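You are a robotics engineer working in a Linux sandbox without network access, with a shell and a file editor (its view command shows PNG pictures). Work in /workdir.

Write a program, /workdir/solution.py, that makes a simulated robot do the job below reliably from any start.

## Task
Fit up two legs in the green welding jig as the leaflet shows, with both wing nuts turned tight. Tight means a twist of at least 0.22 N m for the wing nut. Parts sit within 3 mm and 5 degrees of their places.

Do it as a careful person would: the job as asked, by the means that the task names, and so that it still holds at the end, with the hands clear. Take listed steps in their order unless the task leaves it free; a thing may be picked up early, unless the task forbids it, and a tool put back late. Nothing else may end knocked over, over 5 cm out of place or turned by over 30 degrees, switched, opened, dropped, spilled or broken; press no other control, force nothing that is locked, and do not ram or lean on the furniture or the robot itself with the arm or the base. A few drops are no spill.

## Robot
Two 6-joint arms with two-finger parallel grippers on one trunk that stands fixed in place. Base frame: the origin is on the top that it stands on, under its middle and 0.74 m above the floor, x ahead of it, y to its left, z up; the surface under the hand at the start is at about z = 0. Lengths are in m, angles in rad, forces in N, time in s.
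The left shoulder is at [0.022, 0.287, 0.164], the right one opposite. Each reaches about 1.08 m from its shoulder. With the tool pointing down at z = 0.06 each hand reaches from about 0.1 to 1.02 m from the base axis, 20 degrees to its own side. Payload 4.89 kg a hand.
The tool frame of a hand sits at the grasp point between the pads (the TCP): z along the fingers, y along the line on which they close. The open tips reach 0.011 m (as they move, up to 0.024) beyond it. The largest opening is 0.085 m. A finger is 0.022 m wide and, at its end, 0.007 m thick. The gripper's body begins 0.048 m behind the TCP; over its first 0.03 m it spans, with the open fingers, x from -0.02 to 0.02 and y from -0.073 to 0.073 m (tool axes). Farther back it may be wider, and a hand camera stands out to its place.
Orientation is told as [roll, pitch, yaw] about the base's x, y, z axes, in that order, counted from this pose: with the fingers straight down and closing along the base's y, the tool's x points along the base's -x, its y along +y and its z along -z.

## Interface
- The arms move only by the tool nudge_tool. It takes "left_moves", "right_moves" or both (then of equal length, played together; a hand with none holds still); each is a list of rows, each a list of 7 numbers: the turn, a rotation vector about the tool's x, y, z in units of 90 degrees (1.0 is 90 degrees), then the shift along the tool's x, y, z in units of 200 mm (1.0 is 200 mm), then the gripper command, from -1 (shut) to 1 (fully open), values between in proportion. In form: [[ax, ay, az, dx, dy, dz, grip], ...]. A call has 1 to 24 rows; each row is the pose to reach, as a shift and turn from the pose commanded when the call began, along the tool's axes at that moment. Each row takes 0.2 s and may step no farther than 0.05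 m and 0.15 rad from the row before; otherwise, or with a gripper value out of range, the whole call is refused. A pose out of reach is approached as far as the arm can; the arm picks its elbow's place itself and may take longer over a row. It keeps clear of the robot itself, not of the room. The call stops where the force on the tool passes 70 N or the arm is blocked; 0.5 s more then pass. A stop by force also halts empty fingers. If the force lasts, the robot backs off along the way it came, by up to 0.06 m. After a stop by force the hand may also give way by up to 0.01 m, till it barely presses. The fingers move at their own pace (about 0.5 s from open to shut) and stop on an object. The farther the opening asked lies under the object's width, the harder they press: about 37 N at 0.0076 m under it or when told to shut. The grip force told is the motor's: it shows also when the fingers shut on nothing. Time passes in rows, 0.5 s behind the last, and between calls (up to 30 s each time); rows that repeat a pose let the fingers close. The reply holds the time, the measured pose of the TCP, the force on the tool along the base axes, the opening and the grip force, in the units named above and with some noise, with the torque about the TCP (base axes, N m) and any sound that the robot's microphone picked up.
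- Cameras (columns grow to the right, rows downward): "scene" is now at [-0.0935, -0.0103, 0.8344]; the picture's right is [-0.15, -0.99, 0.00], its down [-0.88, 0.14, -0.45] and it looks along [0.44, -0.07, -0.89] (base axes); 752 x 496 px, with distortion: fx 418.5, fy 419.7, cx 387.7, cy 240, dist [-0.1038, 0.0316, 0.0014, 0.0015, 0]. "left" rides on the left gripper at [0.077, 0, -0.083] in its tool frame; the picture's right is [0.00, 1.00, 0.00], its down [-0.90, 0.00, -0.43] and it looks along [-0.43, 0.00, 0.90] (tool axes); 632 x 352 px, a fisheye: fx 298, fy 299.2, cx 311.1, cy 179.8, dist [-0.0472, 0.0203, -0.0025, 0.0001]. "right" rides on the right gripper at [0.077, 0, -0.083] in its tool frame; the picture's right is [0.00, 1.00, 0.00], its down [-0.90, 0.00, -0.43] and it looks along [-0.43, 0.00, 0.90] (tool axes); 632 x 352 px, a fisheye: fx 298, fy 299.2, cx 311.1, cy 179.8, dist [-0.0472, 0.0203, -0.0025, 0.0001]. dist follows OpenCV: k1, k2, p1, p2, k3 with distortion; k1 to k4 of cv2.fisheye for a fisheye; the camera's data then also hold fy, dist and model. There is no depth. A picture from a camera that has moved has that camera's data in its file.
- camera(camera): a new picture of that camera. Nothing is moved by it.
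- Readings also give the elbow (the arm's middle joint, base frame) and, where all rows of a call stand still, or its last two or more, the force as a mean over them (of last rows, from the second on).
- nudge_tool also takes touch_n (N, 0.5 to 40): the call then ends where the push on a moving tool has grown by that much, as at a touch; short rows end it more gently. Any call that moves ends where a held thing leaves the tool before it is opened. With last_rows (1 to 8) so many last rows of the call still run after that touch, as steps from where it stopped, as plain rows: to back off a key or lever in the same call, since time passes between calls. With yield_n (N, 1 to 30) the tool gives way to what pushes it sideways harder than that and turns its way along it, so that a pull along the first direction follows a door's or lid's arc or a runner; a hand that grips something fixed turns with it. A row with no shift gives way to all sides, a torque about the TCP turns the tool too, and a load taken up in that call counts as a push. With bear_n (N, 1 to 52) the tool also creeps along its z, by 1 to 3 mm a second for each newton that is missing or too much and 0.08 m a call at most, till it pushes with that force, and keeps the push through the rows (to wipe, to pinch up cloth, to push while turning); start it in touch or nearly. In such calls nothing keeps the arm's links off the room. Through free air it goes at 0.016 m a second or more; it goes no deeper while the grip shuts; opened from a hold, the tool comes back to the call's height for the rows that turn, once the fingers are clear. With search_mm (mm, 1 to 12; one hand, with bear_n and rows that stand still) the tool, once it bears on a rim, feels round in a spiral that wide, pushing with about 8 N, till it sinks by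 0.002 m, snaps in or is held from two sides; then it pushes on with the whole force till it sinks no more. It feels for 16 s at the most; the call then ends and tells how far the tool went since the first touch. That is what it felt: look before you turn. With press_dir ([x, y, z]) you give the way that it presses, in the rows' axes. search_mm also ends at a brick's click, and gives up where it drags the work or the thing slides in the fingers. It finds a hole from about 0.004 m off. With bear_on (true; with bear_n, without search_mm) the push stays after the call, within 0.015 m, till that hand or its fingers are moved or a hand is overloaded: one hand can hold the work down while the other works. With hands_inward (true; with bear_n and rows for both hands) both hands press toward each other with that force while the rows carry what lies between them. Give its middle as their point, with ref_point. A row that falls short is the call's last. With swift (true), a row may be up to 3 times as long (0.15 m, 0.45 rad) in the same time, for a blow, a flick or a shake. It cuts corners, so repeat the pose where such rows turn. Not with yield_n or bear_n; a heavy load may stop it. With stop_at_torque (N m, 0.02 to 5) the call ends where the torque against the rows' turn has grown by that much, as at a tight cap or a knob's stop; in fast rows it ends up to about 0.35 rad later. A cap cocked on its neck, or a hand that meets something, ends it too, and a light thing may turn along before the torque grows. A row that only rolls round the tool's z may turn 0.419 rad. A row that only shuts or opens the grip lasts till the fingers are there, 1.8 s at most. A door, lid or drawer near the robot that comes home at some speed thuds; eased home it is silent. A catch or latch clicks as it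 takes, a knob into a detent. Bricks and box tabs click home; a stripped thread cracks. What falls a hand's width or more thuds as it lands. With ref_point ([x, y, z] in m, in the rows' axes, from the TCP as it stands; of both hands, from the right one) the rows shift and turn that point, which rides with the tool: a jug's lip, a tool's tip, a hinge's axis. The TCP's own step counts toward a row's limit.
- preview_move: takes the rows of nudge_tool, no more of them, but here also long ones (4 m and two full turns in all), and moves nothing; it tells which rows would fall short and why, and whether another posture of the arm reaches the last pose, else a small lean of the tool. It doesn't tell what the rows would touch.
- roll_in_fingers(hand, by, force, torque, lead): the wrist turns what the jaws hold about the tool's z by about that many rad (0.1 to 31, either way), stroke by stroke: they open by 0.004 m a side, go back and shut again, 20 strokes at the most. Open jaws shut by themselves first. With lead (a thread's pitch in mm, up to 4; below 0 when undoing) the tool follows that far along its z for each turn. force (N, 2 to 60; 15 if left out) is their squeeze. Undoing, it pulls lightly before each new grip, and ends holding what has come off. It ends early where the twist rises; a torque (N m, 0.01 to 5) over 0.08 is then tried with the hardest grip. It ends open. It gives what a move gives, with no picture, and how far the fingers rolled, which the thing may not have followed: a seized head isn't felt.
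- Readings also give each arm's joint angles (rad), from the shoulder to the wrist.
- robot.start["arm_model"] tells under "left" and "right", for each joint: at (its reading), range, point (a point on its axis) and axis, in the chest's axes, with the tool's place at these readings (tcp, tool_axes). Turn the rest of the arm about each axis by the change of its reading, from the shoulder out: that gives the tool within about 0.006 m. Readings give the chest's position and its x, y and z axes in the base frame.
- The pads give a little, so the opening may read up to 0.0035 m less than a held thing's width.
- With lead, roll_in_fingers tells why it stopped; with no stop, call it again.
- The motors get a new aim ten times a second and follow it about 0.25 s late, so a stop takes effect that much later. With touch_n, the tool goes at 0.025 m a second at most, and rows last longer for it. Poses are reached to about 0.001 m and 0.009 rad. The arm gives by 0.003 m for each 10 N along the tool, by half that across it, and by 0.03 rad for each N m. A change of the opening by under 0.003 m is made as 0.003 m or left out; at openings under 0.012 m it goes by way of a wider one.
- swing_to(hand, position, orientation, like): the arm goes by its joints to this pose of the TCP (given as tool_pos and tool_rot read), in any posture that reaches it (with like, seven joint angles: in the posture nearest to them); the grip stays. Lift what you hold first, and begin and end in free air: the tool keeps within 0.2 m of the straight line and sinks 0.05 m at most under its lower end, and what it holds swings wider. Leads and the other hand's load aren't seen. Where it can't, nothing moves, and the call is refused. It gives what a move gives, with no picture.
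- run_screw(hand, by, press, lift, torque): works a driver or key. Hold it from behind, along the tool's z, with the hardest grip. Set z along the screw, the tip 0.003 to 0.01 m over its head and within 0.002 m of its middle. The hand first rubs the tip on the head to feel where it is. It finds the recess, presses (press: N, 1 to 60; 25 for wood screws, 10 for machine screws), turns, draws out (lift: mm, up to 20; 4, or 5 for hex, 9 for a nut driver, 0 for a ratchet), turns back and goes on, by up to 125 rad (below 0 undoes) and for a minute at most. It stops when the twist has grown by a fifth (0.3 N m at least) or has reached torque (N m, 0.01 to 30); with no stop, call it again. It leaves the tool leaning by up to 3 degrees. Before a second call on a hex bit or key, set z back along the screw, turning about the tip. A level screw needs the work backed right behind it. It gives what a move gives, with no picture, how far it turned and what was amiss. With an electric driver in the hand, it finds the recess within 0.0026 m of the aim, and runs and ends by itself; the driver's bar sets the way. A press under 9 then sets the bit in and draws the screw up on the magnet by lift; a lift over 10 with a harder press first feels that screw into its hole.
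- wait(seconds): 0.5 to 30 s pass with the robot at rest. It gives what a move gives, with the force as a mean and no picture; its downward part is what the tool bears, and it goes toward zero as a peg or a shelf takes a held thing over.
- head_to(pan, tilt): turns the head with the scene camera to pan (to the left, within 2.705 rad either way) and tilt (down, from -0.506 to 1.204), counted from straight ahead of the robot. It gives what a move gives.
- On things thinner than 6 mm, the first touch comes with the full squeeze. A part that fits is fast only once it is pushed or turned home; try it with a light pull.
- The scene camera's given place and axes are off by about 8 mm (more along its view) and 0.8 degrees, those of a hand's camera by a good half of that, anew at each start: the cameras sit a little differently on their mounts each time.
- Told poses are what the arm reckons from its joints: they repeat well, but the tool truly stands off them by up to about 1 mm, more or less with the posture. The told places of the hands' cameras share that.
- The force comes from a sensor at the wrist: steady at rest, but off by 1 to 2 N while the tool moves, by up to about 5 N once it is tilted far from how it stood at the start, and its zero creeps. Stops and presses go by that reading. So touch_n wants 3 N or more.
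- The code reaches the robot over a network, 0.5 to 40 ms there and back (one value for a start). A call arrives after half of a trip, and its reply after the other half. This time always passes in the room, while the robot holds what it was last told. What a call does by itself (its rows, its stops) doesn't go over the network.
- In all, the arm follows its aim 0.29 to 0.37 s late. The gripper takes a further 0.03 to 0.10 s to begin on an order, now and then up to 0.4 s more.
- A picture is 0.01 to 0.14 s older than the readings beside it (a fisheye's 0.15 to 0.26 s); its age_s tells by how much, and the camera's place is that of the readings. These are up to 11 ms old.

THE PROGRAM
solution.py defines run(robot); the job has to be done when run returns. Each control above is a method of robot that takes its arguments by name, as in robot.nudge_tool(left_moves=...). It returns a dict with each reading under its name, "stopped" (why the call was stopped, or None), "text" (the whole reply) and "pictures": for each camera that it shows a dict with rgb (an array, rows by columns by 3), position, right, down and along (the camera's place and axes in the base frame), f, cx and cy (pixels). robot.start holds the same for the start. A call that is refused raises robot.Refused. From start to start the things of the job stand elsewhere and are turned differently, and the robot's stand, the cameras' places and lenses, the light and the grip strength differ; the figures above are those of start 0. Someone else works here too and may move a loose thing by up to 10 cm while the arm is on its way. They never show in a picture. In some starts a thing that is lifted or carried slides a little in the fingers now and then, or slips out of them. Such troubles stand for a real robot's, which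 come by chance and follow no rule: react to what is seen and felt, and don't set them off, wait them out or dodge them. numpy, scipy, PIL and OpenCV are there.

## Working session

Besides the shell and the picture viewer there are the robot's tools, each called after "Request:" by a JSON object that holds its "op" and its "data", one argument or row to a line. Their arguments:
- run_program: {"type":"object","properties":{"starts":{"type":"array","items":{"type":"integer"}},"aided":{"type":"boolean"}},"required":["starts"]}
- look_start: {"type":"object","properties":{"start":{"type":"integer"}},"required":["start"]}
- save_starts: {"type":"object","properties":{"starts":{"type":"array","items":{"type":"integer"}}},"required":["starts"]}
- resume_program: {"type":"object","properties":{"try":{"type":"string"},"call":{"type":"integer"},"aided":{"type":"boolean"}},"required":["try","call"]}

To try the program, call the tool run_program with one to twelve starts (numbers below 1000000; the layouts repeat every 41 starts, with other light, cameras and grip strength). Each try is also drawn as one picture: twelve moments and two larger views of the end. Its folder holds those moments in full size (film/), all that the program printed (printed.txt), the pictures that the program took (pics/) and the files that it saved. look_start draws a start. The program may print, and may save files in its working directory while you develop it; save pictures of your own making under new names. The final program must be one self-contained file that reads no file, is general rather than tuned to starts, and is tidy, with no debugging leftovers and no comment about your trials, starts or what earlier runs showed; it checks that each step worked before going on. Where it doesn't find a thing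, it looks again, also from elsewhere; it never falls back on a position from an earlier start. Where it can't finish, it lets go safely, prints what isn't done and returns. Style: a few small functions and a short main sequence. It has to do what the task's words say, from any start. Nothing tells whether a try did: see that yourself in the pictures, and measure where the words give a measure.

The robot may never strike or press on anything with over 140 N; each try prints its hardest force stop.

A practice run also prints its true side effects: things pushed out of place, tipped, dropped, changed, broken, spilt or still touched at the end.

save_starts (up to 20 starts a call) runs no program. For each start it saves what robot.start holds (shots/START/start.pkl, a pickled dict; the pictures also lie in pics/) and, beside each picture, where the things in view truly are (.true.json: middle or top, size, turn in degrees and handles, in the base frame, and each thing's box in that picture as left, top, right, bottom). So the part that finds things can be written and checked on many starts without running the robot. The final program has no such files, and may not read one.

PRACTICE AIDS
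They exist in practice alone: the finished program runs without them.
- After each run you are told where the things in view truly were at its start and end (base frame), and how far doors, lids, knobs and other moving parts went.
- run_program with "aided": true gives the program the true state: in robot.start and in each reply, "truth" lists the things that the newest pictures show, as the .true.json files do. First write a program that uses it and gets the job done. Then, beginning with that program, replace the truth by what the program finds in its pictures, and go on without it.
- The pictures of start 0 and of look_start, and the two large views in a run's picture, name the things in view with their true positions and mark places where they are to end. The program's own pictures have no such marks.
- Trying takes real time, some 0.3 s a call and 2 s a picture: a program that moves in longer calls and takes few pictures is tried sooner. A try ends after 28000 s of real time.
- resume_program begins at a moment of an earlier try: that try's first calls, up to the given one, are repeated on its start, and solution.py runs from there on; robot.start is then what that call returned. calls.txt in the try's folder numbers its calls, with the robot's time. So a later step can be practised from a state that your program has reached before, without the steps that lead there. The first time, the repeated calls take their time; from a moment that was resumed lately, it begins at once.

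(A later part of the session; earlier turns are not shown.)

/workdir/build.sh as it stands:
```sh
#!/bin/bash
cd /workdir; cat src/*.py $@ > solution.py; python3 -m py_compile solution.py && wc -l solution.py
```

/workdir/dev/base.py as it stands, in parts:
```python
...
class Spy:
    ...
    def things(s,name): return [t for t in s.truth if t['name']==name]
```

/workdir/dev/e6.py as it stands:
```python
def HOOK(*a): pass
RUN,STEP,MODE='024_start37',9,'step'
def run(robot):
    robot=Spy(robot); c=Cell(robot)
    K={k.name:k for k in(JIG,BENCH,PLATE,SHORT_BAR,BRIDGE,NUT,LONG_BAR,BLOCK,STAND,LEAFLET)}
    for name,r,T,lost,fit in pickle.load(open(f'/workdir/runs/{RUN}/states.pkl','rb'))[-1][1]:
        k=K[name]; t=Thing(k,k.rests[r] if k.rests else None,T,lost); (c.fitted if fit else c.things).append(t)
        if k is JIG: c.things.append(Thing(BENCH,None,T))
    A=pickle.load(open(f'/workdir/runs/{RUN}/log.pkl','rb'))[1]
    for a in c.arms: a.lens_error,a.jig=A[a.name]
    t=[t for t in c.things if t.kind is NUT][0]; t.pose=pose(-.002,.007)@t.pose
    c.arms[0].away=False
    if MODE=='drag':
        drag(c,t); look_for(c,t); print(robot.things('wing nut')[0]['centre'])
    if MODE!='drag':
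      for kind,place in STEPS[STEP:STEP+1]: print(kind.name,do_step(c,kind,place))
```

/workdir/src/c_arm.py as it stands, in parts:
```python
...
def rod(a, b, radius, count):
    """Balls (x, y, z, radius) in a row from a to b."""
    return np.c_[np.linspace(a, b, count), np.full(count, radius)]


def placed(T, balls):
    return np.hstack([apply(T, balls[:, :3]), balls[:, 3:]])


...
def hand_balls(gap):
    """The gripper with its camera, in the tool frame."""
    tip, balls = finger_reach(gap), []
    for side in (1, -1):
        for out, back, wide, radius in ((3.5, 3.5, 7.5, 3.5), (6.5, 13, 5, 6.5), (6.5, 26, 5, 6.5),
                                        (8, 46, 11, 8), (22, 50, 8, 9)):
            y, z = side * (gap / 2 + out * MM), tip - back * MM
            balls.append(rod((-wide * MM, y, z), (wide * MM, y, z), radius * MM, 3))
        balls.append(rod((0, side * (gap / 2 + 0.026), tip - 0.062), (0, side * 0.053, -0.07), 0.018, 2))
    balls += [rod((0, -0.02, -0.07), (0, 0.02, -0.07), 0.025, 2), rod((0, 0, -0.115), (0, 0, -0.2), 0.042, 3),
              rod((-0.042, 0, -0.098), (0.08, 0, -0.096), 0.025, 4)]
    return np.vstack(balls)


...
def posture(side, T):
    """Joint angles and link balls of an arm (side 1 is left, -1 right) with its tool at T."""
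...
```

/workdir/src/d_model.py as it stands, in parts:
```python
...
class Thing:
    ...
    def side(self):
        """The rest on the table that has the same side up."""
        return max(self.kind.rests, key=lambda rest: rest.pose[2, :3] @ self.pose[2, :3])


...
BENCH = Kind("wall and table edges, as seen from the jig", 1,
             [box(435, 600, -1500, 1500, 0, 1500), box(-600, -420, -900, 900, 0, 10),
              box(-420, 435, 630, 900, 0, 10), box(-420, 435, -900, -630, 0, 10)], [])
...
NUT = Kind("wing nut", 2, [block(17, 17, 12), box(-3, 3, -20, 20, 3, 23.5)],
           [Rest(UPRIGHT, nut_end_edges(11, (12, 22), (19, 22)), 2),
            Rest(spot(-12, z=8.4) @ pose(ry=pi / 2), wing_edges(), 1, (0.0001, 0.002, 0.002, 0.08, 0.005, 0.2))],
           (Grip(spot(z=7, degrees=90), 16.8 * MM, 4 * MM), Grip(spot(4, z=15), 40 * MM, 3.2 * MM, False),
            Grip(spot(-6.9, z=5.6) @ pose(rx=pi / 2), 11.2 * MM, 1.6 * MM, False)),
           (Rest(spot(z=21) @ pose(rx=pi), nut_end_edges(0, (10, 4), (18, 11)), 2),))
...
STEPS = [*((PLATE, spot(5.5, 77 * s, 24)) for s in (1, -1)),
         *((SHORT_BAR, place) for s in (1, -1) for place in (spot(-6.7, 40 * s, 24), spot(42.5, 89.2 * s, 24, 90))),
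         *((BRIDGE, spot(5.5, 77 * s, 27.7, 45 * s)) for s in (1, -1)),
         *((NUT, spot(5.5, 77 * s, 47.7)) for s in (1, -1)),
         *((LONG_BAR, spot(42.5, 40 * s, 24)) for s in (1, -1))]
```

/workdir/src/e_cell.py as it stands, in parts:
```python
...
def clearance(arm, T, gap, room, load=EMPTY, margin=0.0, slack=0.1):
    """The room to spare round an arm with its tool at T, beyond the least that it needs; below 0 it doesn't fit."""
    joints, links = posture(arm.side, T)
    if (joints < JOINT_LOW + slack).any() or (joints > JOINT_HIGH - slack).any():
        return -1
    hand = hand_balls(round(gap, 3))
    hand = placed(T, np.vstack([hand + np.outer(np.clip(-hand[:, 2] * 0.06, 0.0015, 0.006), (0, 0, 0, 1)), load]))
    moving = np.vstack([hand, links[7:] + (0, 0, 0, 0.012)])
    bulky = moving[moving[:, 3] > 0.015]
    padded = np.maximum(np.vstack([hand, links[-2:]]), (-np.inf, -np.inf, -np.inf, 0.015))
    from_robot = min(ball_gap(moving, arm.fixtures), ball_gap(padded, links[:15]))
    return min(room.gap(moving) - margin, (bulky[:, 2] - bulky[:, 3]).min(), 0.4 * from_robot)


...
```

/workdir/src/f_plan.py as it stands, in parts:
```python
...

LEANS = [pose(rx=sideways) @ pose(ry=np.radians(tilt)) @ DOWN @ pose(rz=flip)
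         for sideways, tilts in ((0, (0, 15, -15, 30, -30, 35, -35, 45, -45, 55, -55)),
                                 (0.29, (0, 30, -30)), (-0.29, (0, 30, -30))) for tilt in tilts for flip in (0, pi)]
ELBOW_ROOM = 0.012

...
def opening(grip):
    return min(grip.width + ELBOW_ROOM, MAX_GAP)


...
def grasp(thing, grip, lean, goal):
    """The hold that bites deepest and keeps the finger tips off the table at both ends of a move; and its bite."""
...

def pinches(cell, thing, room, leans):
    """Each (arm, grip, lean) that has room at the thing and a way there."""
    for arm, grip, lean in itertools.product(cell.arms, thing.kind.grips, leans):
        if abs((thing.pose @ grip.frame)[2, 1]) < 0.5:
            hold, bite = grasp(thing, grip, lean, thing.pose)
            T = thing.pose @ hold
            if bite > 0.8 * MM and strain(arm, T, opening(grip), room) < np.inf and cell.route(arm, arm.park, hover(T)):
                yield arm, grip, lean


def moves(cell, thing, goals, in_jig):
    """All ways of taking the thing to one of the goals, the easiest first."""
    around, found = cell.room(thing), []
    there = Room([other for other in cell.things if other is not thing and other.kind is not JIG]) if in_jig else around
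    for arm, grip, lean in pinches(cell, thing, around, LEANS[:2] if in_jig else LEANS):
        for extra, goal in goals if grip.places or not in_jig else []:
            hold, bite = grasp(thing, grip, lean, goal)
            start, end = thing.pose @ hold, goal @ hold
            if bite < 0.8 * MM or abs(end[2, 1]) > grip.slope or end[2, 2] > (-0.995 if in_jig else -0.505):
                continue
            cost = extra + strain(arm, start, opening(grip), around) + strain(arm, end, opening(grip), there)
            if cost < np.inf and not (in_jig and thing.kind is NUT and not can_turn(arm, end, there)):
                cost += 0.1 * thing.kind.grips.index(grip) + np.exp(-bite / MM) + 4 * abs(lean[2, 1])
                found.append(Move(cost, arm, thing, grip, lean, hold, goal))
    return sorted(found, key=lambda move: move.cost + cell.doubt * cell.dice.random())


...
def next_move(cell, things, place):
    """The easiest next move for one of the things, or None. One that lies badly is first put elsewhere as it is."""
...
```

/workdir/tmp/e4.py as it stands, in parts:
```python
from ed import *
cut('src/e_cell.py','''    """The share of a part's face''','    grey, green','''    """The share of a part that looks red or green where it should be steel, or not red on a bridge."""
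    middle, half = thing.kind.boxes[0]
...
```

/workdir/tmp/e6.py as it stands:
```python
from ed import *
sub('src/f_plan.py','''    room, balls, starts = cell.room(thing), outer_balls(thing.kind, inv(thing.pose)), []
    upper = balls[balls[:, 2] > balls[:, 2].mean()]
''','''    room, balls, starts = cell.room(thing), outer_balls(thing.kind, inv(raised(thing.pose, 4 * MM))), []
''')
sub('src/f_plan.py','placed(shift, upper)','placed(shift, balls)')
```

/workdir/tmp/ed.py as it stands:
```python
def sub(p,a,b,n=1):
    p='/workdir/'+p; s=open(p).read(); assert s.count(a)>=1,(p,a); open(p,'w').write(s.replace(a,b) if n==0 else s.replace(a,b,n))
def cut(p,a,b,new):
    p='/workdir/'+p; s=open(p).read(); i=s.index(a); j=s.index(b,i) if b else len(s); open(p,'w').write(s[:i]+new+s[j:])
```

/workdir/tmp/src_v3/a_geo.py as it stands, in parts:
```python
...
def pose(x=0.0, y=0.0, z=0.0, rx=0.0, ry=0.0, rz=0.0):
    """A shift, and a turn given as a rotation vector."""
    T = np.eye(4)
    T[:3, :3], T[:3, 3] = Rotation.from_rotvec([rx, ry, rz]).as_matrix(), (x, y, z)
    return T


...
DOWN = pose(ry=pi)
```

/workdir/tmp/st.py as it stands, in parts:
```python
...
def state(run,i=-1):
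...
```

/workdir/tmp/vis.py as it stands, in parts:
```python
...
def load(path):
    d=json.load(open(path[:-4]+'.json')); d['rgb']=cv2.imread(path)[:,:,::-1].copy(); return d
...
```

```bash
cd /workdir; cat src/b_vis.py; cat tmp/plan.py tmp/st.py tmp/sum.py tmp/ed.py; ls runs; ls runs/*/prev.pkl
```

```text
# ---------------------------------------------------------------- pictures

GREY, GREEN, RED, WARM, ANY = range(5)
ANY_MIX = np.array([1, 0.4, 0.5], np.float32)


class View:
    """A picture with its camera. `error` is how the camera truly sits on its mount; `balls` hide what is behind."""

    def __init__(self, picture, error=np.eye(4), balls=np.zeros((0, 4))):
        self.told = pose(*picture["position"])
        axes = np.transpose([picture["right"], picture["down"], picture["along"]])
        self.told[:3, :3] = Rotation.from_matrix(axes).as_matrix()
        self.pose, self.lens = self.told @ error, picture
        r, g, b = cv2.split(cv2.GaussianBlur(picture["rgb"].astype(np.float32), (0, 0), 0.7))
        light = cv2.GaussianBlur((r + g + b) / 3, (0, 0), 20) + 20
        self.layers = np.array([(r + g + b) / 3, 2 * g - r - b, r - g, r - b]) / light
        self.clear = np.ones(r.shape, np.uint8)
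        if picture["model"] == "fisheye":
            self.clear = cv2.circle(self.clear * 0, (round(picture["cx"]), round(picture["cy"])), 305, 1, -1)
        centres = apply(inv(self.pose), balls[:, :3])
        for spot, size in zip(self.pixels(centres), picture["f"] * balls[:, 3] / norm(centres, axis=1)):
            cv2.circle(self.clear, (round(spot[0]), round(spot[1])), round(size) + 3, 0, -1)
        self.clear[:3] = self.clear[-3:] = self.clear[:, :3] = self.clear[:, -3:] = 0

    def pixels(self, points):
        """Columns and rows of points that are given in the camera's frame."""
        x, y, z = np.moveaxis(points, -1, 0)
        k = self.lens["dist"]
        if self.lens["model"] == "fisheye":
            r = np.hypot(x, y) + 1e-9
            angle = np.minimum(np.arctan2(r, z), 1.4)
            scale = angle * np.polyval([*k[3::-1], 1], angle ** 2) / r
            u, v = x * scale, y * scale
        else:
            x, y = x / z, y / z
            r2 = x * x + y * y
            scale = np.polyval([k[4], k[1], k[0], 1], r2)
            u = x * scale + 2 * k[2] * x * y + k[3] * (r2 + 2 * x * x)
            v = y * scale + 2 * k[3] * x * y + k[2] * (r2 + 2 * y * y)
        return np.stack([u * self.lens["f"] + self.lens["cx"], v * self.lens["fy"] + self.lens["cy"]], -1)

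    def shows(self, pixels):
        column, row = np.moveaxis(np.clip(pixels, 0, np.array(self.clear.shape[::-1]) - 1).astype(int), -1, 0)
        return self.clear[row, column] > 0

    def colours(self, points):
        """The layers at those of the points that are in sight."""
        spots = self.pixels(apply(inv(self.pose), points))
        column, row = spots[self.shows(spots)].round().astype(int).T
        return self.layers[:, row, column]

    def slopes(self, layer, xs, ys, height):
        """The edges of a layer as seen from above, for things at this height, and how well each spot is seen."""
        x, y = np.meshgrid(xs, ys, indexing="ij")
        points = apply(inv(self.pose), np.stack([x, y, np.full_like(x, height)], -1))
        pixels = self.pixels(points).astype(np.float32)
        flats = [cv2.remap(image, pixels, None, cv2.INTER_LINEAR)
                 for image in (self.layers[:3] * ANY_MIX[:, None, None] if layer == ANY else self.layers[[layer]])]
        slope = np.array([cv2.Sobel(flat, -1, 0, 1) + 1j * cv2.Sobel(flat, -1, 1, 0) for flat in flats]) / 8
        slope = (slope ** 2).sum(0) if layer == ANY else slope[0]
        steep = (self.pose[2, 3] - height) / norm(points, axis=-1)
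        return (slope / (abs(slope) + (0.001 if layer == ANY else 0.03)),
                cv2.erode(self.shows(pixels).astype(np.uint8), None) * steep ** 6)


def outline(corners, layer, facing=0, spacing=3.0, sign=1, closed=True):
    """Edge points along a flat polygon (mm), as rows: point, way along, way out, layer, sign, facing.

    The layer is higher inside the polygon (lower with sign -1); with ANY, all changes of colour count.
    With facing -1 a point counts only from a camera on the inner side of its edge.
    """
    corners, rows = np.array(corners, float), []
    normal = np.cross(corners, np.roll(corners, -1, 0)).sum(0)
    for a, b in list(zip(corners, np.roll(corners, -1, 0)))[:None if closed else -1]:
        along, count = (b - a) / norm(b - a), max(1, round(norm(b - a) / spacing) - 1)
        out = np.cross(along, normal / norm(normal))
        rows += [[*(a + (b - a) * (k + 1) / (count + 1)) * MM, *along, *out, layer, sign, facing] for k in range(count)]
    return np.array(rows)


def rectangle(x0, x1, y0, y1, z):
    return [(x0, y0, z), (x1, y0, z), (x1, y1, z), (x0, y1, z)]


def circle(radius, z, count):
    return [(radius * np.cos(a), radius * np.sin(a), z) for a in np.arange(count) * 2 * pi / count]


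def moved(T, edges):
    return np.c_[apply(T, edges[:, :3]), edges[:, 3:6] @ T[:3, :3].T, edges[:, 6:9] @ T[:3, :3].T, edges[:, 9:]]


def nearby_edges(view, edges, reach):
    """For model edges in the camera's frame: where the picture's edges lie, their normals and strengths."""
    points = edges[:, :3]
    at = view.pixels(points)
    along = view.pixels(points + edges[:, 3:6] * 1e-4) - at
    along /= norm(along, axis=1, keepdims=True) + 1e-12
    out = along[:, ::-1] * (1, -1)
    out *= np.sign(((view.pixels(points + edges[:, 6:9] * 1e-4) - at) * out).sum(1))[:, None]
    steps = np.arange(-reach - 1, reach + 1.1, 0.25)
    spots = at[:, None, None] + along[:, None, None] * [[[-1]], [[0]], [[1]]] + out[:, None, None] * steps[:, None]
    profiles = np.array([map_coordinates(layer, [spots[..., 1], spots[..., 0]], order=1).mean(1)
                         for layer in view.layers])
    drops = profiles[..., :-6] - profiles[..., 6:]
    drops = np.array([*drops * edges[:, 10:11], norm(drops[:3] * ANY_MIX[:, None, None], axis=0)])
    drop = drops[edges[:, 9].astype(int), np.arange(len(edges))]
    best = (drop * (1 - 0.5 * (steps[3:-3] / (reach + 1)) ** 2)).argmax(1)
    strength = drop[np.arange(len(edges)), best] * (best > 0) * (best < drop.shape[1] - 1)
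    counts = view.shows(at) & (edges[:, 11] * (points * edges[:, 6:9]).sum(1) <= 0)
    return counts, at + out * steps[best + 3, None], out, np.clip(strength / 0.08 - 0.3, 0, 1) * counts


def fit_edges(views, edges, place, spread, reaches=(6, 3, 2)):
    """Find the numbers n, each within about `spread` of 0, for which place(n, view) lays a model
    on the pictures' edges. Returns them with the share of the model that the pictures bear out."""
    def misses(n, found):
        return [((view.pixels(apply(place(n * spread, view), edges[:, :3])) - at) * out).sum(1) * weight
                for view, (_, at, out, weight) in zip(views, found)]

    def cost(n, found):
        miss = np.concatenate(misses(n, found))
        return np.r_[miss / (1 + (miss / (0.2 * reach)) ** 2) ** 0.4, n]

    n = np.zeros(len(spread))
    for reach in reaches:
        found = [nearby_edges(view, moved(place(n * spread, view), edges), reach) for view in views]
        n = least_squares(cost, n, args=(found,), max_nfev=12).x
    good = sum((f[3] * (abs(miss) < f[3])).sum() for f, miss in zip(found, misses(n, found)))
    return n * spread, good / max(sum(f[0].sum() for f in found), len(edges) / 3)


def refine(views, edges, T, spread, reaches=(6, 3, 2)):
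    """Adjust the pose T of a model to the pictures, by about `spread` along and about its own axes."""
    n, support = fit_edges(views, edges, lambda n, v: inv(v.pose) @ T @ pose(*n), np.array(spread), reaches)
    return T @ pose(*n), support


class Overhead:
    """What several pictures show of an area (x0, x1, y0, y1), as seen from above."""

    def __init__(self, views, area, cell):
        self.views, self.area, self.cell, self.known = views, area, cell, {}

    def slopes(self, layer, height, margin):
        """The slopes that the pictures agree on, over the area and `margin` cells round it."""
        if (layer, height, margin) not in self.known:
            xs, ys = (np.arange(a - margin * self.cell, b + margin * self.cell, self.cell)
                      for a, b in (self.area[:2], self.area[2:]))
            seen = [view.slopes(layer, xs, ys, height) for view in self.views]
            mean = sum(slope * weight for slope, weight in seen) / (sum(weight for _, weight in seen) + 0.005)
            self.known[layer, height, margin] = np.array([mean.real, mean.imag], np.float32)
        return self.known[layer, height, margin]

    def detect(self, edges, turns):
        """The best matches of a model that is shifted and turned over the area: [(score, pose)]."""
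        margin = int(np.hypot(edges[:, 0], edges[:, 1]).max() / self.cell) // 20 * 20 + 21
        slopes = [self.slopes(int(edge[9]), round(edge[2], 3), margin) for edge in edges]
        rows, columns = np.array(slopes[0].shape[1:]) - 2 * margin
        scores = np.zeros((len(turns), rows, columns), np.float32)
        for score, turn in zip(scores, turns):
            turned = moved(pose(rz=turn), edges)
            out = np.exp(1j * np.arctan2(turned[:, 7], turned[:, 6]))
            weights = np.where(edges[:, 9] == ANY, out ** 2, -out * edges[:, 10]) / len(edges)
            corners = margin + np.round(turned[:, :2] / self.cell).astype(int)
            for (i, j), slope, weight in zip(corners, slopes, weights):
                cv2.scaleAdd(slope[0, i:i + rows, j:j + columns], weight.real, score, score)
                cv2.scaleAdd(slope[1, i:i + rows, j:j + columns], weight.imag, score, score)
        best, (x0, _, y0, _) = scores.max(0), self.area
        peaks = np.argwhere((best == cv2.dilate(best, np.ones((11, 11)))) & (best > 0.2))
        return [(best[i, j], pose(x0 + i * self.cell, y0 + j * self.cell, rz=turns[scores[:, i, j].argmax()]))
                for i, j in sorted(peaks, key=lambda peak: -best[tuple(peak)])[:6]]
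from lg import *
import time,json
K={k.name:k for k in(PLATE,SHORT_BAR,BRIDGE,NUT,LONG_BAR,BLOCK,STAND,LEAFLET)}
def world(s,sign=1):
    d=pickle.load(open(f'../shots/{s}/start.pkl','rb'))
    class R: start=d
    c=Cell(R)
    m=Overhead([View(d['pictures']['scene'])],(.2,.5,-.2,.2),4*MM).detect(JIG.rests[0].edges[::2],np.radians([0]))[0][1]
    J=pose(round((m[0,3]+.012)/.05)*.05-.012,round(m[1,3]/.05)*.05)
    for a in c.arms: a.jig=J
    c.things=[Thing(JIG,None,J),Thing(BENCH,None,J)]
    seen={}
    for cam in ['scene','left','right']:
        for t in json.load(open(f'../shots/{s}/pics/000_{cam}.true.json'))['things']: seen[(t['name'],tuple(t['centre']))]=t
    for t in seen.values():
        k=K[t['name']]; a=np.radians(t['yaw']); r=k.rests[{PLATE:1,NUT:1,LONG_BAR:2}.get(k,0)] if k.rests else None
        if k in(SHORT_BAR,LEAFLET): a+=pi/2
        if k is NUT: a+=pi/2*sign
        T=pose(*t['centre'][:2],rz=a)
        if k is LEAFLET: T=T@pose(-.095)
        c.things.append(Thing(k,r,T@(r.pose if r else np.eye(4))))
    return c
def play(c,kind,place,th):
    txt=''
    for k in range(6):
        try: m=next_move(c,th,c.arms[0].jig@place); done=not m.result
        except AttributeError: return txt+"FAIL"+str([t.pose[:2,3].round(2) for t in th])
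        if not done or m.cost>1: txt+=f"<{m.arm.name[0]}g{kind.grips.index(m.grip)} {np.degrees(np.arccos(min(1,-(m.thing.pose@m.hold)[2,2]))):.0f} c{m.cost:.1f}>"
        else: txt+=m.arm.name[0]
        a=m.arm; a.opening=opening(m.grip); a.aim=a.park; up=hover(m.thing.pose@m.hold)
        try: vantage(c,a,m.thing.top,up,up)
        except Trouble: txt+='NOVANT'
        a.load=outer_balls(kind,m.hold); a.opening=0
        end=hover(m.goal@m.hold) if m.result else raised(m.goal@m.hold,.067-m.goal[2,3])
        if not c.route(a,up,end,m.thing): txt+='NOROUTE'
        a.load=EMPTY; th=[m.thing]
        if done: m.thing.pose=m.goal; c.things.remove(m.thing); c.fitted.append(m.thing); return txt
        m.thing.pose,m.thing.rest=m.result.pose,m.result.rest
    return txt+'LOOP'
if __name__=='__main__':
  drop=sys.argv[1]=='d'; rng=np.random.default_rng(1)
  for s in map(int,sys.argv[2:]):
    c=world(s); o=[]; t0=time.time()
    for kind,place in STEPS:
        th=[t for t in c.things if t.kind is kind]
        if not th: o.append('-'); continue
        if drop and kind in(BRIDGE,LONG_BAR,PLATE):
            t=th[0]; t.rest=kind.rests[len(th) if kind is BRIDGE else int(kind is LONG_BAR)]; th=[t]
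            while True:
                t.pose=pose(rng.uniform(.15,.55),rng.uniform(-.45,.45),rz=rng.uniform(0,7))@t.rest.pose
                if c.room(t).gap(placed(t.pose,outer_balls(kind,np.eye(4))))>0: break
        o.append(play(c,kind,place,th))
    print(s,*o,round(time.time()-t0),flush=True)
from lg import *
K={k.name:k for k in(JIG,BENCH,PLATE,SHORT_BAR,BRIDGE,NUT,LONG_BAR,BLOCK,STAND,LEAFLET)}
def state(run,i=-1):
    d=pickle.load(open('../shots/0/start.pkl','rb'))
    class R: start=d
    c=Cell(R); n,S=pickle.load(open(f'../runs/{run}/states.pkl','rb'))[i]
    for name,r,T,lost,fit in S:
        k=K[name]; t=Thing(k,k.rests[r] if k.rests else None,T,lost); (c.fitted if fit else c.things).append(t)
        if k is JIG:
            for a in c.arms: a.jig=T
    return c
import sys,glob,re
# compact summary of dev logs: sum.py RUNNO [-v]
for d in sorted(glob.glob(f'/workdir/runs/{int(sys.argv[1]):03d}_start*'),key=lambda s:int(s.split('start')[1])):
    if len(sys.argv)>2 and d.split('start')[1] not in sys.argv[2:]: continue
    cnt=0
    print('==',d.split('/')[-1]); n='0'; last=''; o=[]; tq=[]; turns=0
    try: L=open(d+'/dev.txt').read().split('\n')
    except FileNotFoundError: continue
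    for l in L:
        if l.startswith('#'):
            n=l.split()[0]
            if re.search('thud|crack|sound',l): print('  ',n,'SOUND',l[l.find('gap'):][:150])
            continue
        w=l.split()
        if not w: continue
        if w[0]=='MOVE': last=l
        if w[0] in('TROUBLE','DROPPED') and (cnt:=cnt+1)<9: print('  ',n,l[8:100],'|',last[5:65] if w[0]=='TROUBLE' else '')
        if w[0]=='MEASURE':
            s=[float(x) for x in re.findall(r' (\d\.\d+)',l[:l.find('[')])]
            if len(s)==2 and sum(s)<1.4 and cnt<9: print('  ',n,l)
        if w[0]=='TURN': turns=int(w[1])
        if w[0] in('TURN','CREEP'): tz=l.split('[')[1].split(']')[0].split()[2]
        if w[0]=='TRUTH':
            v=[float(x) for x in l.split('[')[1].split(']')[0].split()]
            o.append(f"{sum(x*x for x in v)**.5:.1f}"+(f"({turns},{tz})" if 'nut' in last else ''))
    print('   off',*o)
def sub(p,a,b,n=1):
    p='/workdir/'+p; s=open(p).read(); assert s.count(a)>=1,(p,a); open(p,'w').write(s.replace(a,b) if n==0 else s.replace(a,b,n))
def cut(p,a,b,new):
    p='/workdir/'+p; s=open(p).read(); i=s.index(a); j=s.index(b,i) if b else len(s); open(p,'w').write(s[:i]+new+s[j:])
002_start1
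005_start0
006_start0
007_start0
008_start0
009_start1
009_start12
009_start16
009_start27
009_start5
009_start6
009_start7
009_start9
010_start8
011_start8
012_start8
013_start8
014_start0
014_start3
014_start8
015_start0
016_start0
017_start10
017_start11
017_start3
017_start8
018_start3
019_start0
019_start10
019_start11
019_start8
020_start0
020_start10
020_start11
020_start8
021_start1
021_start2
021_start4
021_start5
021_start6
021_start7
022_start1
022_start13
022_start4
022_start5
022_start6
022_start7
023_start14
023_start15
023_start17
023_start18
023_start19
023_start20
023_start21
023_start22
023_start23
023_start24
023_start25
023_start26
024_start28
024_start29
024_start30
024_start31
024_start32
024_start37
025_start37
026_start37
027_start37
028_start37
029_start37
030_start37
runs/011_start8/prev.pkl
```

```bash
cd /workdir; cat tmp/lg.py; ./build.sh dev/base.py dev/hook.py; cd tmp; python3 -c "
import pickle,collections,re
P=pickle.load(open('../runs/011_start8/prev.pkl','rb'))
print(len(P))
c=collections.Counter(re.sub(r'[\d.]+','N',p[4])[:260] for p in P)
for k,v in c.most_common(12): print(v,k)
print([p[4] for p in P if 'short' in p[4]][0])
"; ls
```

```text
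import sys,pickle,glob,numpy as np,cv2
src=''.join(open(f).read() for f in sorted(glob.glob('/workdir/src/*.py')))
def dbg(*a): pass
def HOOK(*a): pass
exec(compile(src,'sol','exec'))
from vis import tile,save
np.set_printoptions(precision=4,suppress=True,linewidth=170)
class Log:
    def __init__(s,run):
        s.shots,s.arms,s.searches=pickle.load(open(f'/workdir/runs/{run}/log.pkl','rb'))
    def view(s,i):
        sh=s.shots[i]; f=hand_balls(sh['gap'])
        return View(sh['pic'],s.arms[sh['arm']][0],placed(sh['tool'],f[f[:,2]>-0.075]))
    def at(s,n): return max(i for i,sh in enumerate(s.shots) if sh['n']<=n)
def crop(v,p,half=50,k=4,marks=None):
    c=v.pixels(apply(inv(v.pose),p)); x,y=np.round(c).astype(int)
    im=cv2.copyMakeBorder(v.lens['rgb'],400,400,400,400,cv2.BORDER_CONSTANT)[y+400-half:y+400+half,x+400-half:x+400+half]
    im=cv2.resize(im,None,fx=k,fy=k,interpolation=cv2.INTER_CUBIC)
    if marks is not None:
        for q in v.pixels(apply(inv(v.pose),marks)):
            u=((q-(x-half,y-half)+.5)*k-.5); cv2.circle(im,(int(u[0]),int(u[1])),1,(255,255,0),-1)
    return im
1258 solution.py
800
59 left hand would fall short: row N, N, N, N, N (row N: the arm would meet the robot's body; short by N m and N rad; no clear posture reaches the last pose from here)
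58 right hand would fall short: row N, N, N, N, N (row N: the arm would meet the robot's body; short by N m and N rad; no clear posture reaches the last pose from here)
52 right hand would fall short: row N, N (row N: the arm would meet the robot's body; short by N m and N rad; no clear posture reaches the last pose from here)
50 left hand would fall short: row N, N (row N: the arm would meet the robot's body; short by N m and N rad; no clear posture reaches the last pose from here)
46 left hand would fall short: row N, N, N, N, N, N (row N: the arm would meet the robot's body; short by N m and N rad; no clear posture reaches the last pose from here)
42 right hand would fall short: row N, N, N, N, N, N, N (row N: the arm would meet the robot's body; short by N m and N rad; no clear posture reaches the last pose from here)
40 left hand would fall short: row N, N, N (row N: the arm would meet the robot's body; short by N m and N rad; no clear posture reaches the last pose from here)
39 right hand would fall short: row N, N, N, N (row N: the arm would meet the robot's body; short by N m and N rad; no clear posture reaches the last pose from here)
37 left hand would fall short: row N, N, N, N (row N: the arm would meet the robot's body; short by N m and N rad; no clear posture reaches the last pose from here)
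33 right hand would fall short: row N, N, N, N, N, N (row N: the arm would meet the robot's body; short by N m and N rad; no clear posture reaches the last pose from here)
32 left hand would fall short: row N, N, N, N, N, N, N (row N: the arm would meet the robot's body; short by N m and N rad; no clear posture reaches the last pose from here)
30 right hand would fall short: row N, N, N (row N: the arm would meet the robot's body; short by N m and N rad; no clear posture reaches the last pose from here)
left hand would fall short: row 20, 21, 22, 23, 24 (row 20: joint 6 at its end (1 is at the shoulder); short by 0.029 m and 0.0 rad; no clear posture reaches the last pose from here)
a.png
b.png
ba.py
c.png
calib.pkl
calib.py
cams0.pkl
cand.py
crops.py
det.py
dev.txt
e.py
e1.py
e2.py
e3.py
e4.py
e5.py
e6.py
e7.py
e8.py
ed.py
fix0.npy
gg.py
gs.py
ins.py
lay.png
lay.py
lg.py
m.py
meas.py
mont.py
o1.txt
o2.txt
p1.txt
p2.txt
plan.py
pv.py
pv2.py
sc0.png
sc1.png
sc2.png
sc3.png
sc4.png
sc5.png
sc6.png
src_v1
src_v2
src_v3
srch.py
st.py
sum.py
survey.py
sv.py
t.png
t.py
t1.py
t2.py
t3.py
t4.py
top.png
top.py
tr.sh
v1.png
v1.py
vis.py
```

```bash
cd /workdir/tmp; cat > pv3.py <<'E'
from lg import *
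import re
P=pickle.load(open('../runs/011_start8/prev.pkl','rb'))
rows=[]
def gaps(s,T,gap):
    j,links=posture(s,T); hand=hand_balls(round(gap,3))
    hand=placed(T,hand+np.outer(np.clip(-hand[:,2]*0.06,0.0015,0.006),(0,0,0,1)))
    padded=np.maximum(np.vstack([hand,links[-2:]]),(-np.inf,-np.inf,-np.inf,0.015))
    D=cdist(padded[:,:3],links[:15,:3])-padded[:,3:]-links[:15,3]
    return D
import collections
res=collections.defaultdict(list)
for s,mode,gap,R,t in P:
    if mode!='base': continue
    m=re.search(r'\(row (\d+): (the arm would meet)',t)
    if 'short' in t and not m: continue
    k=int(m.group(1))-1 if m else len(R)
    if k<11: continue
    D=gaps(s,R[k-1],gap); i,j=np.unravel_index(D.argmin(),D.shape)
    res[(int(i),int(j))].append((D.min()*1000, gaps(s,R[k],gap).min()*1000 if k<len(R) else None))
print(len(hand_balls(.03)))
for key,v in sorted(res.items()):
    f=[b for a,b in v if b is not None]
    print(key,len(v),'okmin %.0f'%min(a for a,b in v),'failmax', '%.0f'%max(f) if f else None, np.sort(f)[::-1][:5].round())
E
python3 pv3.py
```

```text
43
(0, 0) 1 okmin -10 failmax -39 [-39.]
(0, 1) 2 okmin -20 failmax -35 [-35. -48.]
(0, 2) 2 okmin 25 failmax -3 [-3. -5.]
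(0, 6) 3 okmin -2 failmax -16 [-16. -17. -35.]
(2, 0) 5 okmin -4 failmax -8 [ -8. -19. -25. -27. -32.]
(2, 1) 3 okmin -37 failmax -28 [-28. -37. -65.]
(2, 2) 3 okmin -9 failmax -5 [ -5. -34. -38.]
(2, 5) 7 okmin -8 failmax -16 [-16. -19. -21. -24. -25.]
(2, 6) 3 okmin -0 failmax 1 [  1. -11. -22.]
(3, 4) 1 okmin -16 failmax -44 [-44.]
(12, 4) 1 okmin 4 failmax -29 [-29.]
(12, 5) 5 okmin -3 failmax 1 [  1. -31. -34. -39. -40.]
(12, 6) 2 okmin 10 failmax 0 [  0. -26.]
(14, 4) 1 okmin -3 failmax -37 [-37.]
(14, 5) 1 okmin 36 failmax 2 [2.]
(14, 6) 1 okmin 17 failmax -15 [-15.]
(15, 2) 3 okmin 10 failmax -11 [-11. -15. -16.]
(15, 3) 1 okmin 3 failmax -25 [-25.]
(15, 4) 2 okmin 3 failmax -3 [ -3. -30.]
(15, 5) 6 okmin -19 failmax -11 [-11. -13. -16. -24. -25.]
(15, 6) 15 okmin -12 failmax 7 [  7.   3.  -5. -14. -24.]
(16, 2) 2 okmin 12 failmax -2 [ -2. -13.]
(16, 3) 1 okmin 12 failmax -15 [-15.]
(16, 4) 2 okmin 2 failmax -25 [-25. -27.]
(16, 5) 6 okmin 14 failmax 4 [  4.  -9. -13. -19. -21.]
(16, 6) 12 okmin -4 failmax -3 [ -3.  -5.  -7. -14. -18.]
(17, 1) 1 okmin -4 failmax -33 [-33.]
(17, 2) 2 okmin -8 failmax -33 [-33. -37.]
(17, 4) 1 okmin -18 failmax -48 [-48.]
(17, 6) 3 okmin -10 failmax -6 [ -6. -18. -47.]
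(19, 0) 6 okmin -27 failmax -4 [ -4. -10. -31. -33. -34.]
(19, 1) 1 okmin -4 failmax -33 [-33.]
(19, 2) 2 okmin -5 failmax -25 [-25. -34.]
(19, 4) 3 okmin -9 failmax -19 [-19. -30. -36.]
(19, 5) 5 okmin -8 failmax -19 [-19. -19. -22. -28. -36.]
(19, 6) 10 okmin -10 failmax -11 [-11. -14. -16. -18. -19.]
(22, 2) 1 okmin 18 failmax -11 [-11.]
(29, 6) 2 okmin 29 failmax -10 [-10. -13.]
(31, 5) 1 okmin 21 failmax -11 [-11.]
(32, 2) 1 okmin 4 failmax -22 [-22.]
(32, 3) 1 okmin 14 failmax -13 [-13.]
(32, 4) 2 okmin 0 failmax -31 [-31. -32.]
(32, 5) 7 okmin -20 failmax -8 [ -8. -17. -19. -19. -20.]
(32, 6) 14 okmin -6 failmax -12 [-12. -13. -14. -15. -16.]
(33, 3) 3 okmin 12 failmax -10 [-10. -15. -17.]
(33, 4) 3 okmin 8 failmax -18 [-18. -19. -22.]
(33, 5) 3 okmin 16 failmax -1 [ -1. -10. -16.]
(33, 6) 9 okmin 2 failmax -3 [ -3.  -7.  -7. -14. -25.]
(39, 6) 14 okmin -9 failmax -9 [ -9. -11. -12. -14. -14.]
(42, 2) 2 okmin -15 failmax -9 [ -9. -44.]
(42, 3) 10 okmin -10 failmax 6 [ 6. -6. -7. -7. -9.]
(42, 4) 9 okmin -16 failmax -15 [-15. -19. -21. -21. -22.]
(42, 5) 22 okmin -16 failmax 2 [  2.  -8. -10. -16. -17.]
(42, 6) 47 okmin -16 failmax -9 [ -9.  -9. -12. -14. -16.]
(43, 3) 1 okmin 43 failmax 21 [21.]
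(43, 6) 189 okmin 15 failmax 34 [34. 24. 22. 20. 18.]
```

```bash
cd /workdir/tmp; cp -r ../src src_v4; python3 - <<'E'
from ed import *
sub('src/c_arm.py','rod((-0.042, 0, -0.098)','rod((-0.038, 0, -0.098)')
sub('src/e_cell.py','''    padded = np.maximum(np.vstack([hand, links[-2:]]), (-np.inf, -np.inf, -np.inf, 0.015))
''','''    padded = np.vstack([hand, links[-2:]])
    padded[:, 3] = np.interp(padded[:, 3], (0.015, 0.031, 0.048, 0.05), (0.015, 0.02, 0.048, 0.05))
''')
E
cat > t5.py <<'E'
from st import *
c=state('024_start37'); J=c.arms[0].jig; c.things.append(Thing(BENCH,None,J))
t=[t for t in c.things if t.kind is NUT][0]; t.pose=pose(-.002,.007)@t.pose
print(t.top)
room=c.room(t)
for a,g,l in pinches(c,t,room,LEANS):
    h,b=grasp(t,g,l,t.pose); T=t.pose@h
    print(a.name,NUT.grips.index(g),T[:3,2],b,clearance(a,T,opening(g),room))
m=next_move(c,[t],J@STEPS[9][1]); print(m and (m.cost,m.goal[:3,3]))
E
python3 t5.py
```

```text
[ 0.1706 -0.3532  0.01  ]
right 2 [-0.4298 -0.3558 -0.8299] 0.0016 0.0005152498487518753
(np.float64(4.3536602670557345), array([ 0.5285, -0.4515,  0.0084]))
```

```bash
cd /workdir/tmp; python3 - <<'E'
from ed import *
cut('src/f_plan.py','LEANS = [','ELBOW_ROOM','''def leans(sideways, tilts):
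    """Ways to hold the tool: leaning along and about the closing line (degrees), with the camera on either side."""
    return [pose(rx=np.radians(along)) @ pose(ry=np.radians(about)) @ DOWN @ pose(rz=flip)
            for along in sideways for about in tilts for flip in (0, pi)]


LEANS = leans([0], [0, 15, -15, 30, -30, 35, -35, 45, -45, 55, -55]) + leans([17, -17], [0, 30, -30])
ODD_LEANS = leans([8, -8, 15, -15, 22, -22], np.arange(-49, 50, 7))
''')
sub('src/f_plan.py','''    for arm, grip, lean in pinches(cell, thing, around, LEANS[:2] if in_jig else LEANS):
''','''    usual = list(pinches(cell, thing, around, LEANS[:2] if in_jig else LEANS))
    for arm, grip, lean in usual if in_jig or len(usual) > 1 else [*usual, *pinches(cell, thing, around, ODD_LEANS)]:
''')
sub('src/f_plan.py','def pinches(cell, thing, room, leans):','def pinches(cell, thing, room, choice):')
sub('src/f_plan.py','itertools.product(cell.arms, thing.kind.grips, leans)','itertools.product(cell.arms, thing.kind.grips, choice)')
E
sed -i 's/room,LEANS)/room,LEANS+ODD_LEANS)/' t5.py; time python3 t5.py; cd ..; ./build.sh dev/base.py dev/e6.py
```

```text
[ 0.1706 -0.3532  0.01  ]
right 2 [-0.4286 -0.3612 -0.8282] 0.0016 0.0007068053315479273
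right 2 [-0.3811 -0.4297 -0.8187] 0.0016 0.001264524634141695
(np.float64(4.321023935235887), array([ 0.5285, -0.4515,  0.0084]))
1238 solution.py
real	0m8.383s
user	0m8.165s
sys	0m0.097s
```

Request:
{"op": "resume_program", "data": {
  "try": "024_start37",
  "call": 447,
  "aided": true
}}

```text
start 37: the program ran to its end; ended at 1380 s after 254 calls; force stops 0; side effects: none; picture: runs/031_start37/film.png
truly, at the start (base frame, m): fixing plate middle [0.294, 0.246, 0.02], turned -99.0 degrees; short bar middle [0.233, 0.363, 0.008], turned -94.0 degrees; short bar middle [0.176, 0.277, 0.008], turned -64.0 degrees; long bar middle [0.302, -0.317, 0.065], turned -120.0 degrees; clamp bridge middle [0.039, -0.23, 0.01], turned 54.0 degrees; fixing plate middle [0.28, 0.157, 0.02], turned -99.0 degrees; short bar middle [0.074, 0.187, 0.008], turned -120.0 degrees; short bar middle [0.09, 0.1, 0.008], turned -124.0 degrees; long bar middle [0.272, -0.369, 0.065], turned -120.0 degrees; clamp bridge middle [0.368, -0.092, 0.01], turned 139.0 degrees; wing nut middle [0.171, -0.357, 0.009], turned -166.0 degrees; wing nut middle [0.094, -0.133, 0.009], turned 13.0 degrees; leaflet middle [0.548, -0.115, 0.133], turned -86.0 degrees; post block middle [0.287, -0.343, 0.014], turned -120.0 degrees; plate stand middle [0.287, 0.202, 0.012], turned -99.0 degrees
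truly, at the end (base frame, m): fixing plate middle [0.244, 0.027, 0.026], turned 180.0 degrees; short bar middle [0.28, 0.039, 0.032], turned -180.0 degrees; short bar middle [0.231, -0.09, 0.032], turned 90.0 degrees; long bar middle [0.302, -0.317, 0.065], turned -120.0 degrees; clamp bridge middle [0.242, -0.128, 0.038], turned 135.0 degrees; fixing plate middle [0.243, -0.128, 0.026], turned 180.0 degrees; short bar middle [0.231, -0.01, 0.032], turned -90.0 degrees; short bar middle [0.28, -0.139, 0.032], turned 0.0 degrees; long bar middle [0.272, -0.369, 0.065], turned -120.0 degrees; clamp bridge middle [0.242, 0.028, 0.038], turned 45.0 degrees; wing nut middle [0.163, -0.362, 0.008], turned -177.0 degrees; wing nut middle [0.243, 0.027, 0.06], turned 157.0 degrees; post block middle [0.287, -0.343, 0.014], turned -120.0 degrees; leaflet middle [0.548, -0.115, 0.133], turned -86.0 degrees
wing nut False
```

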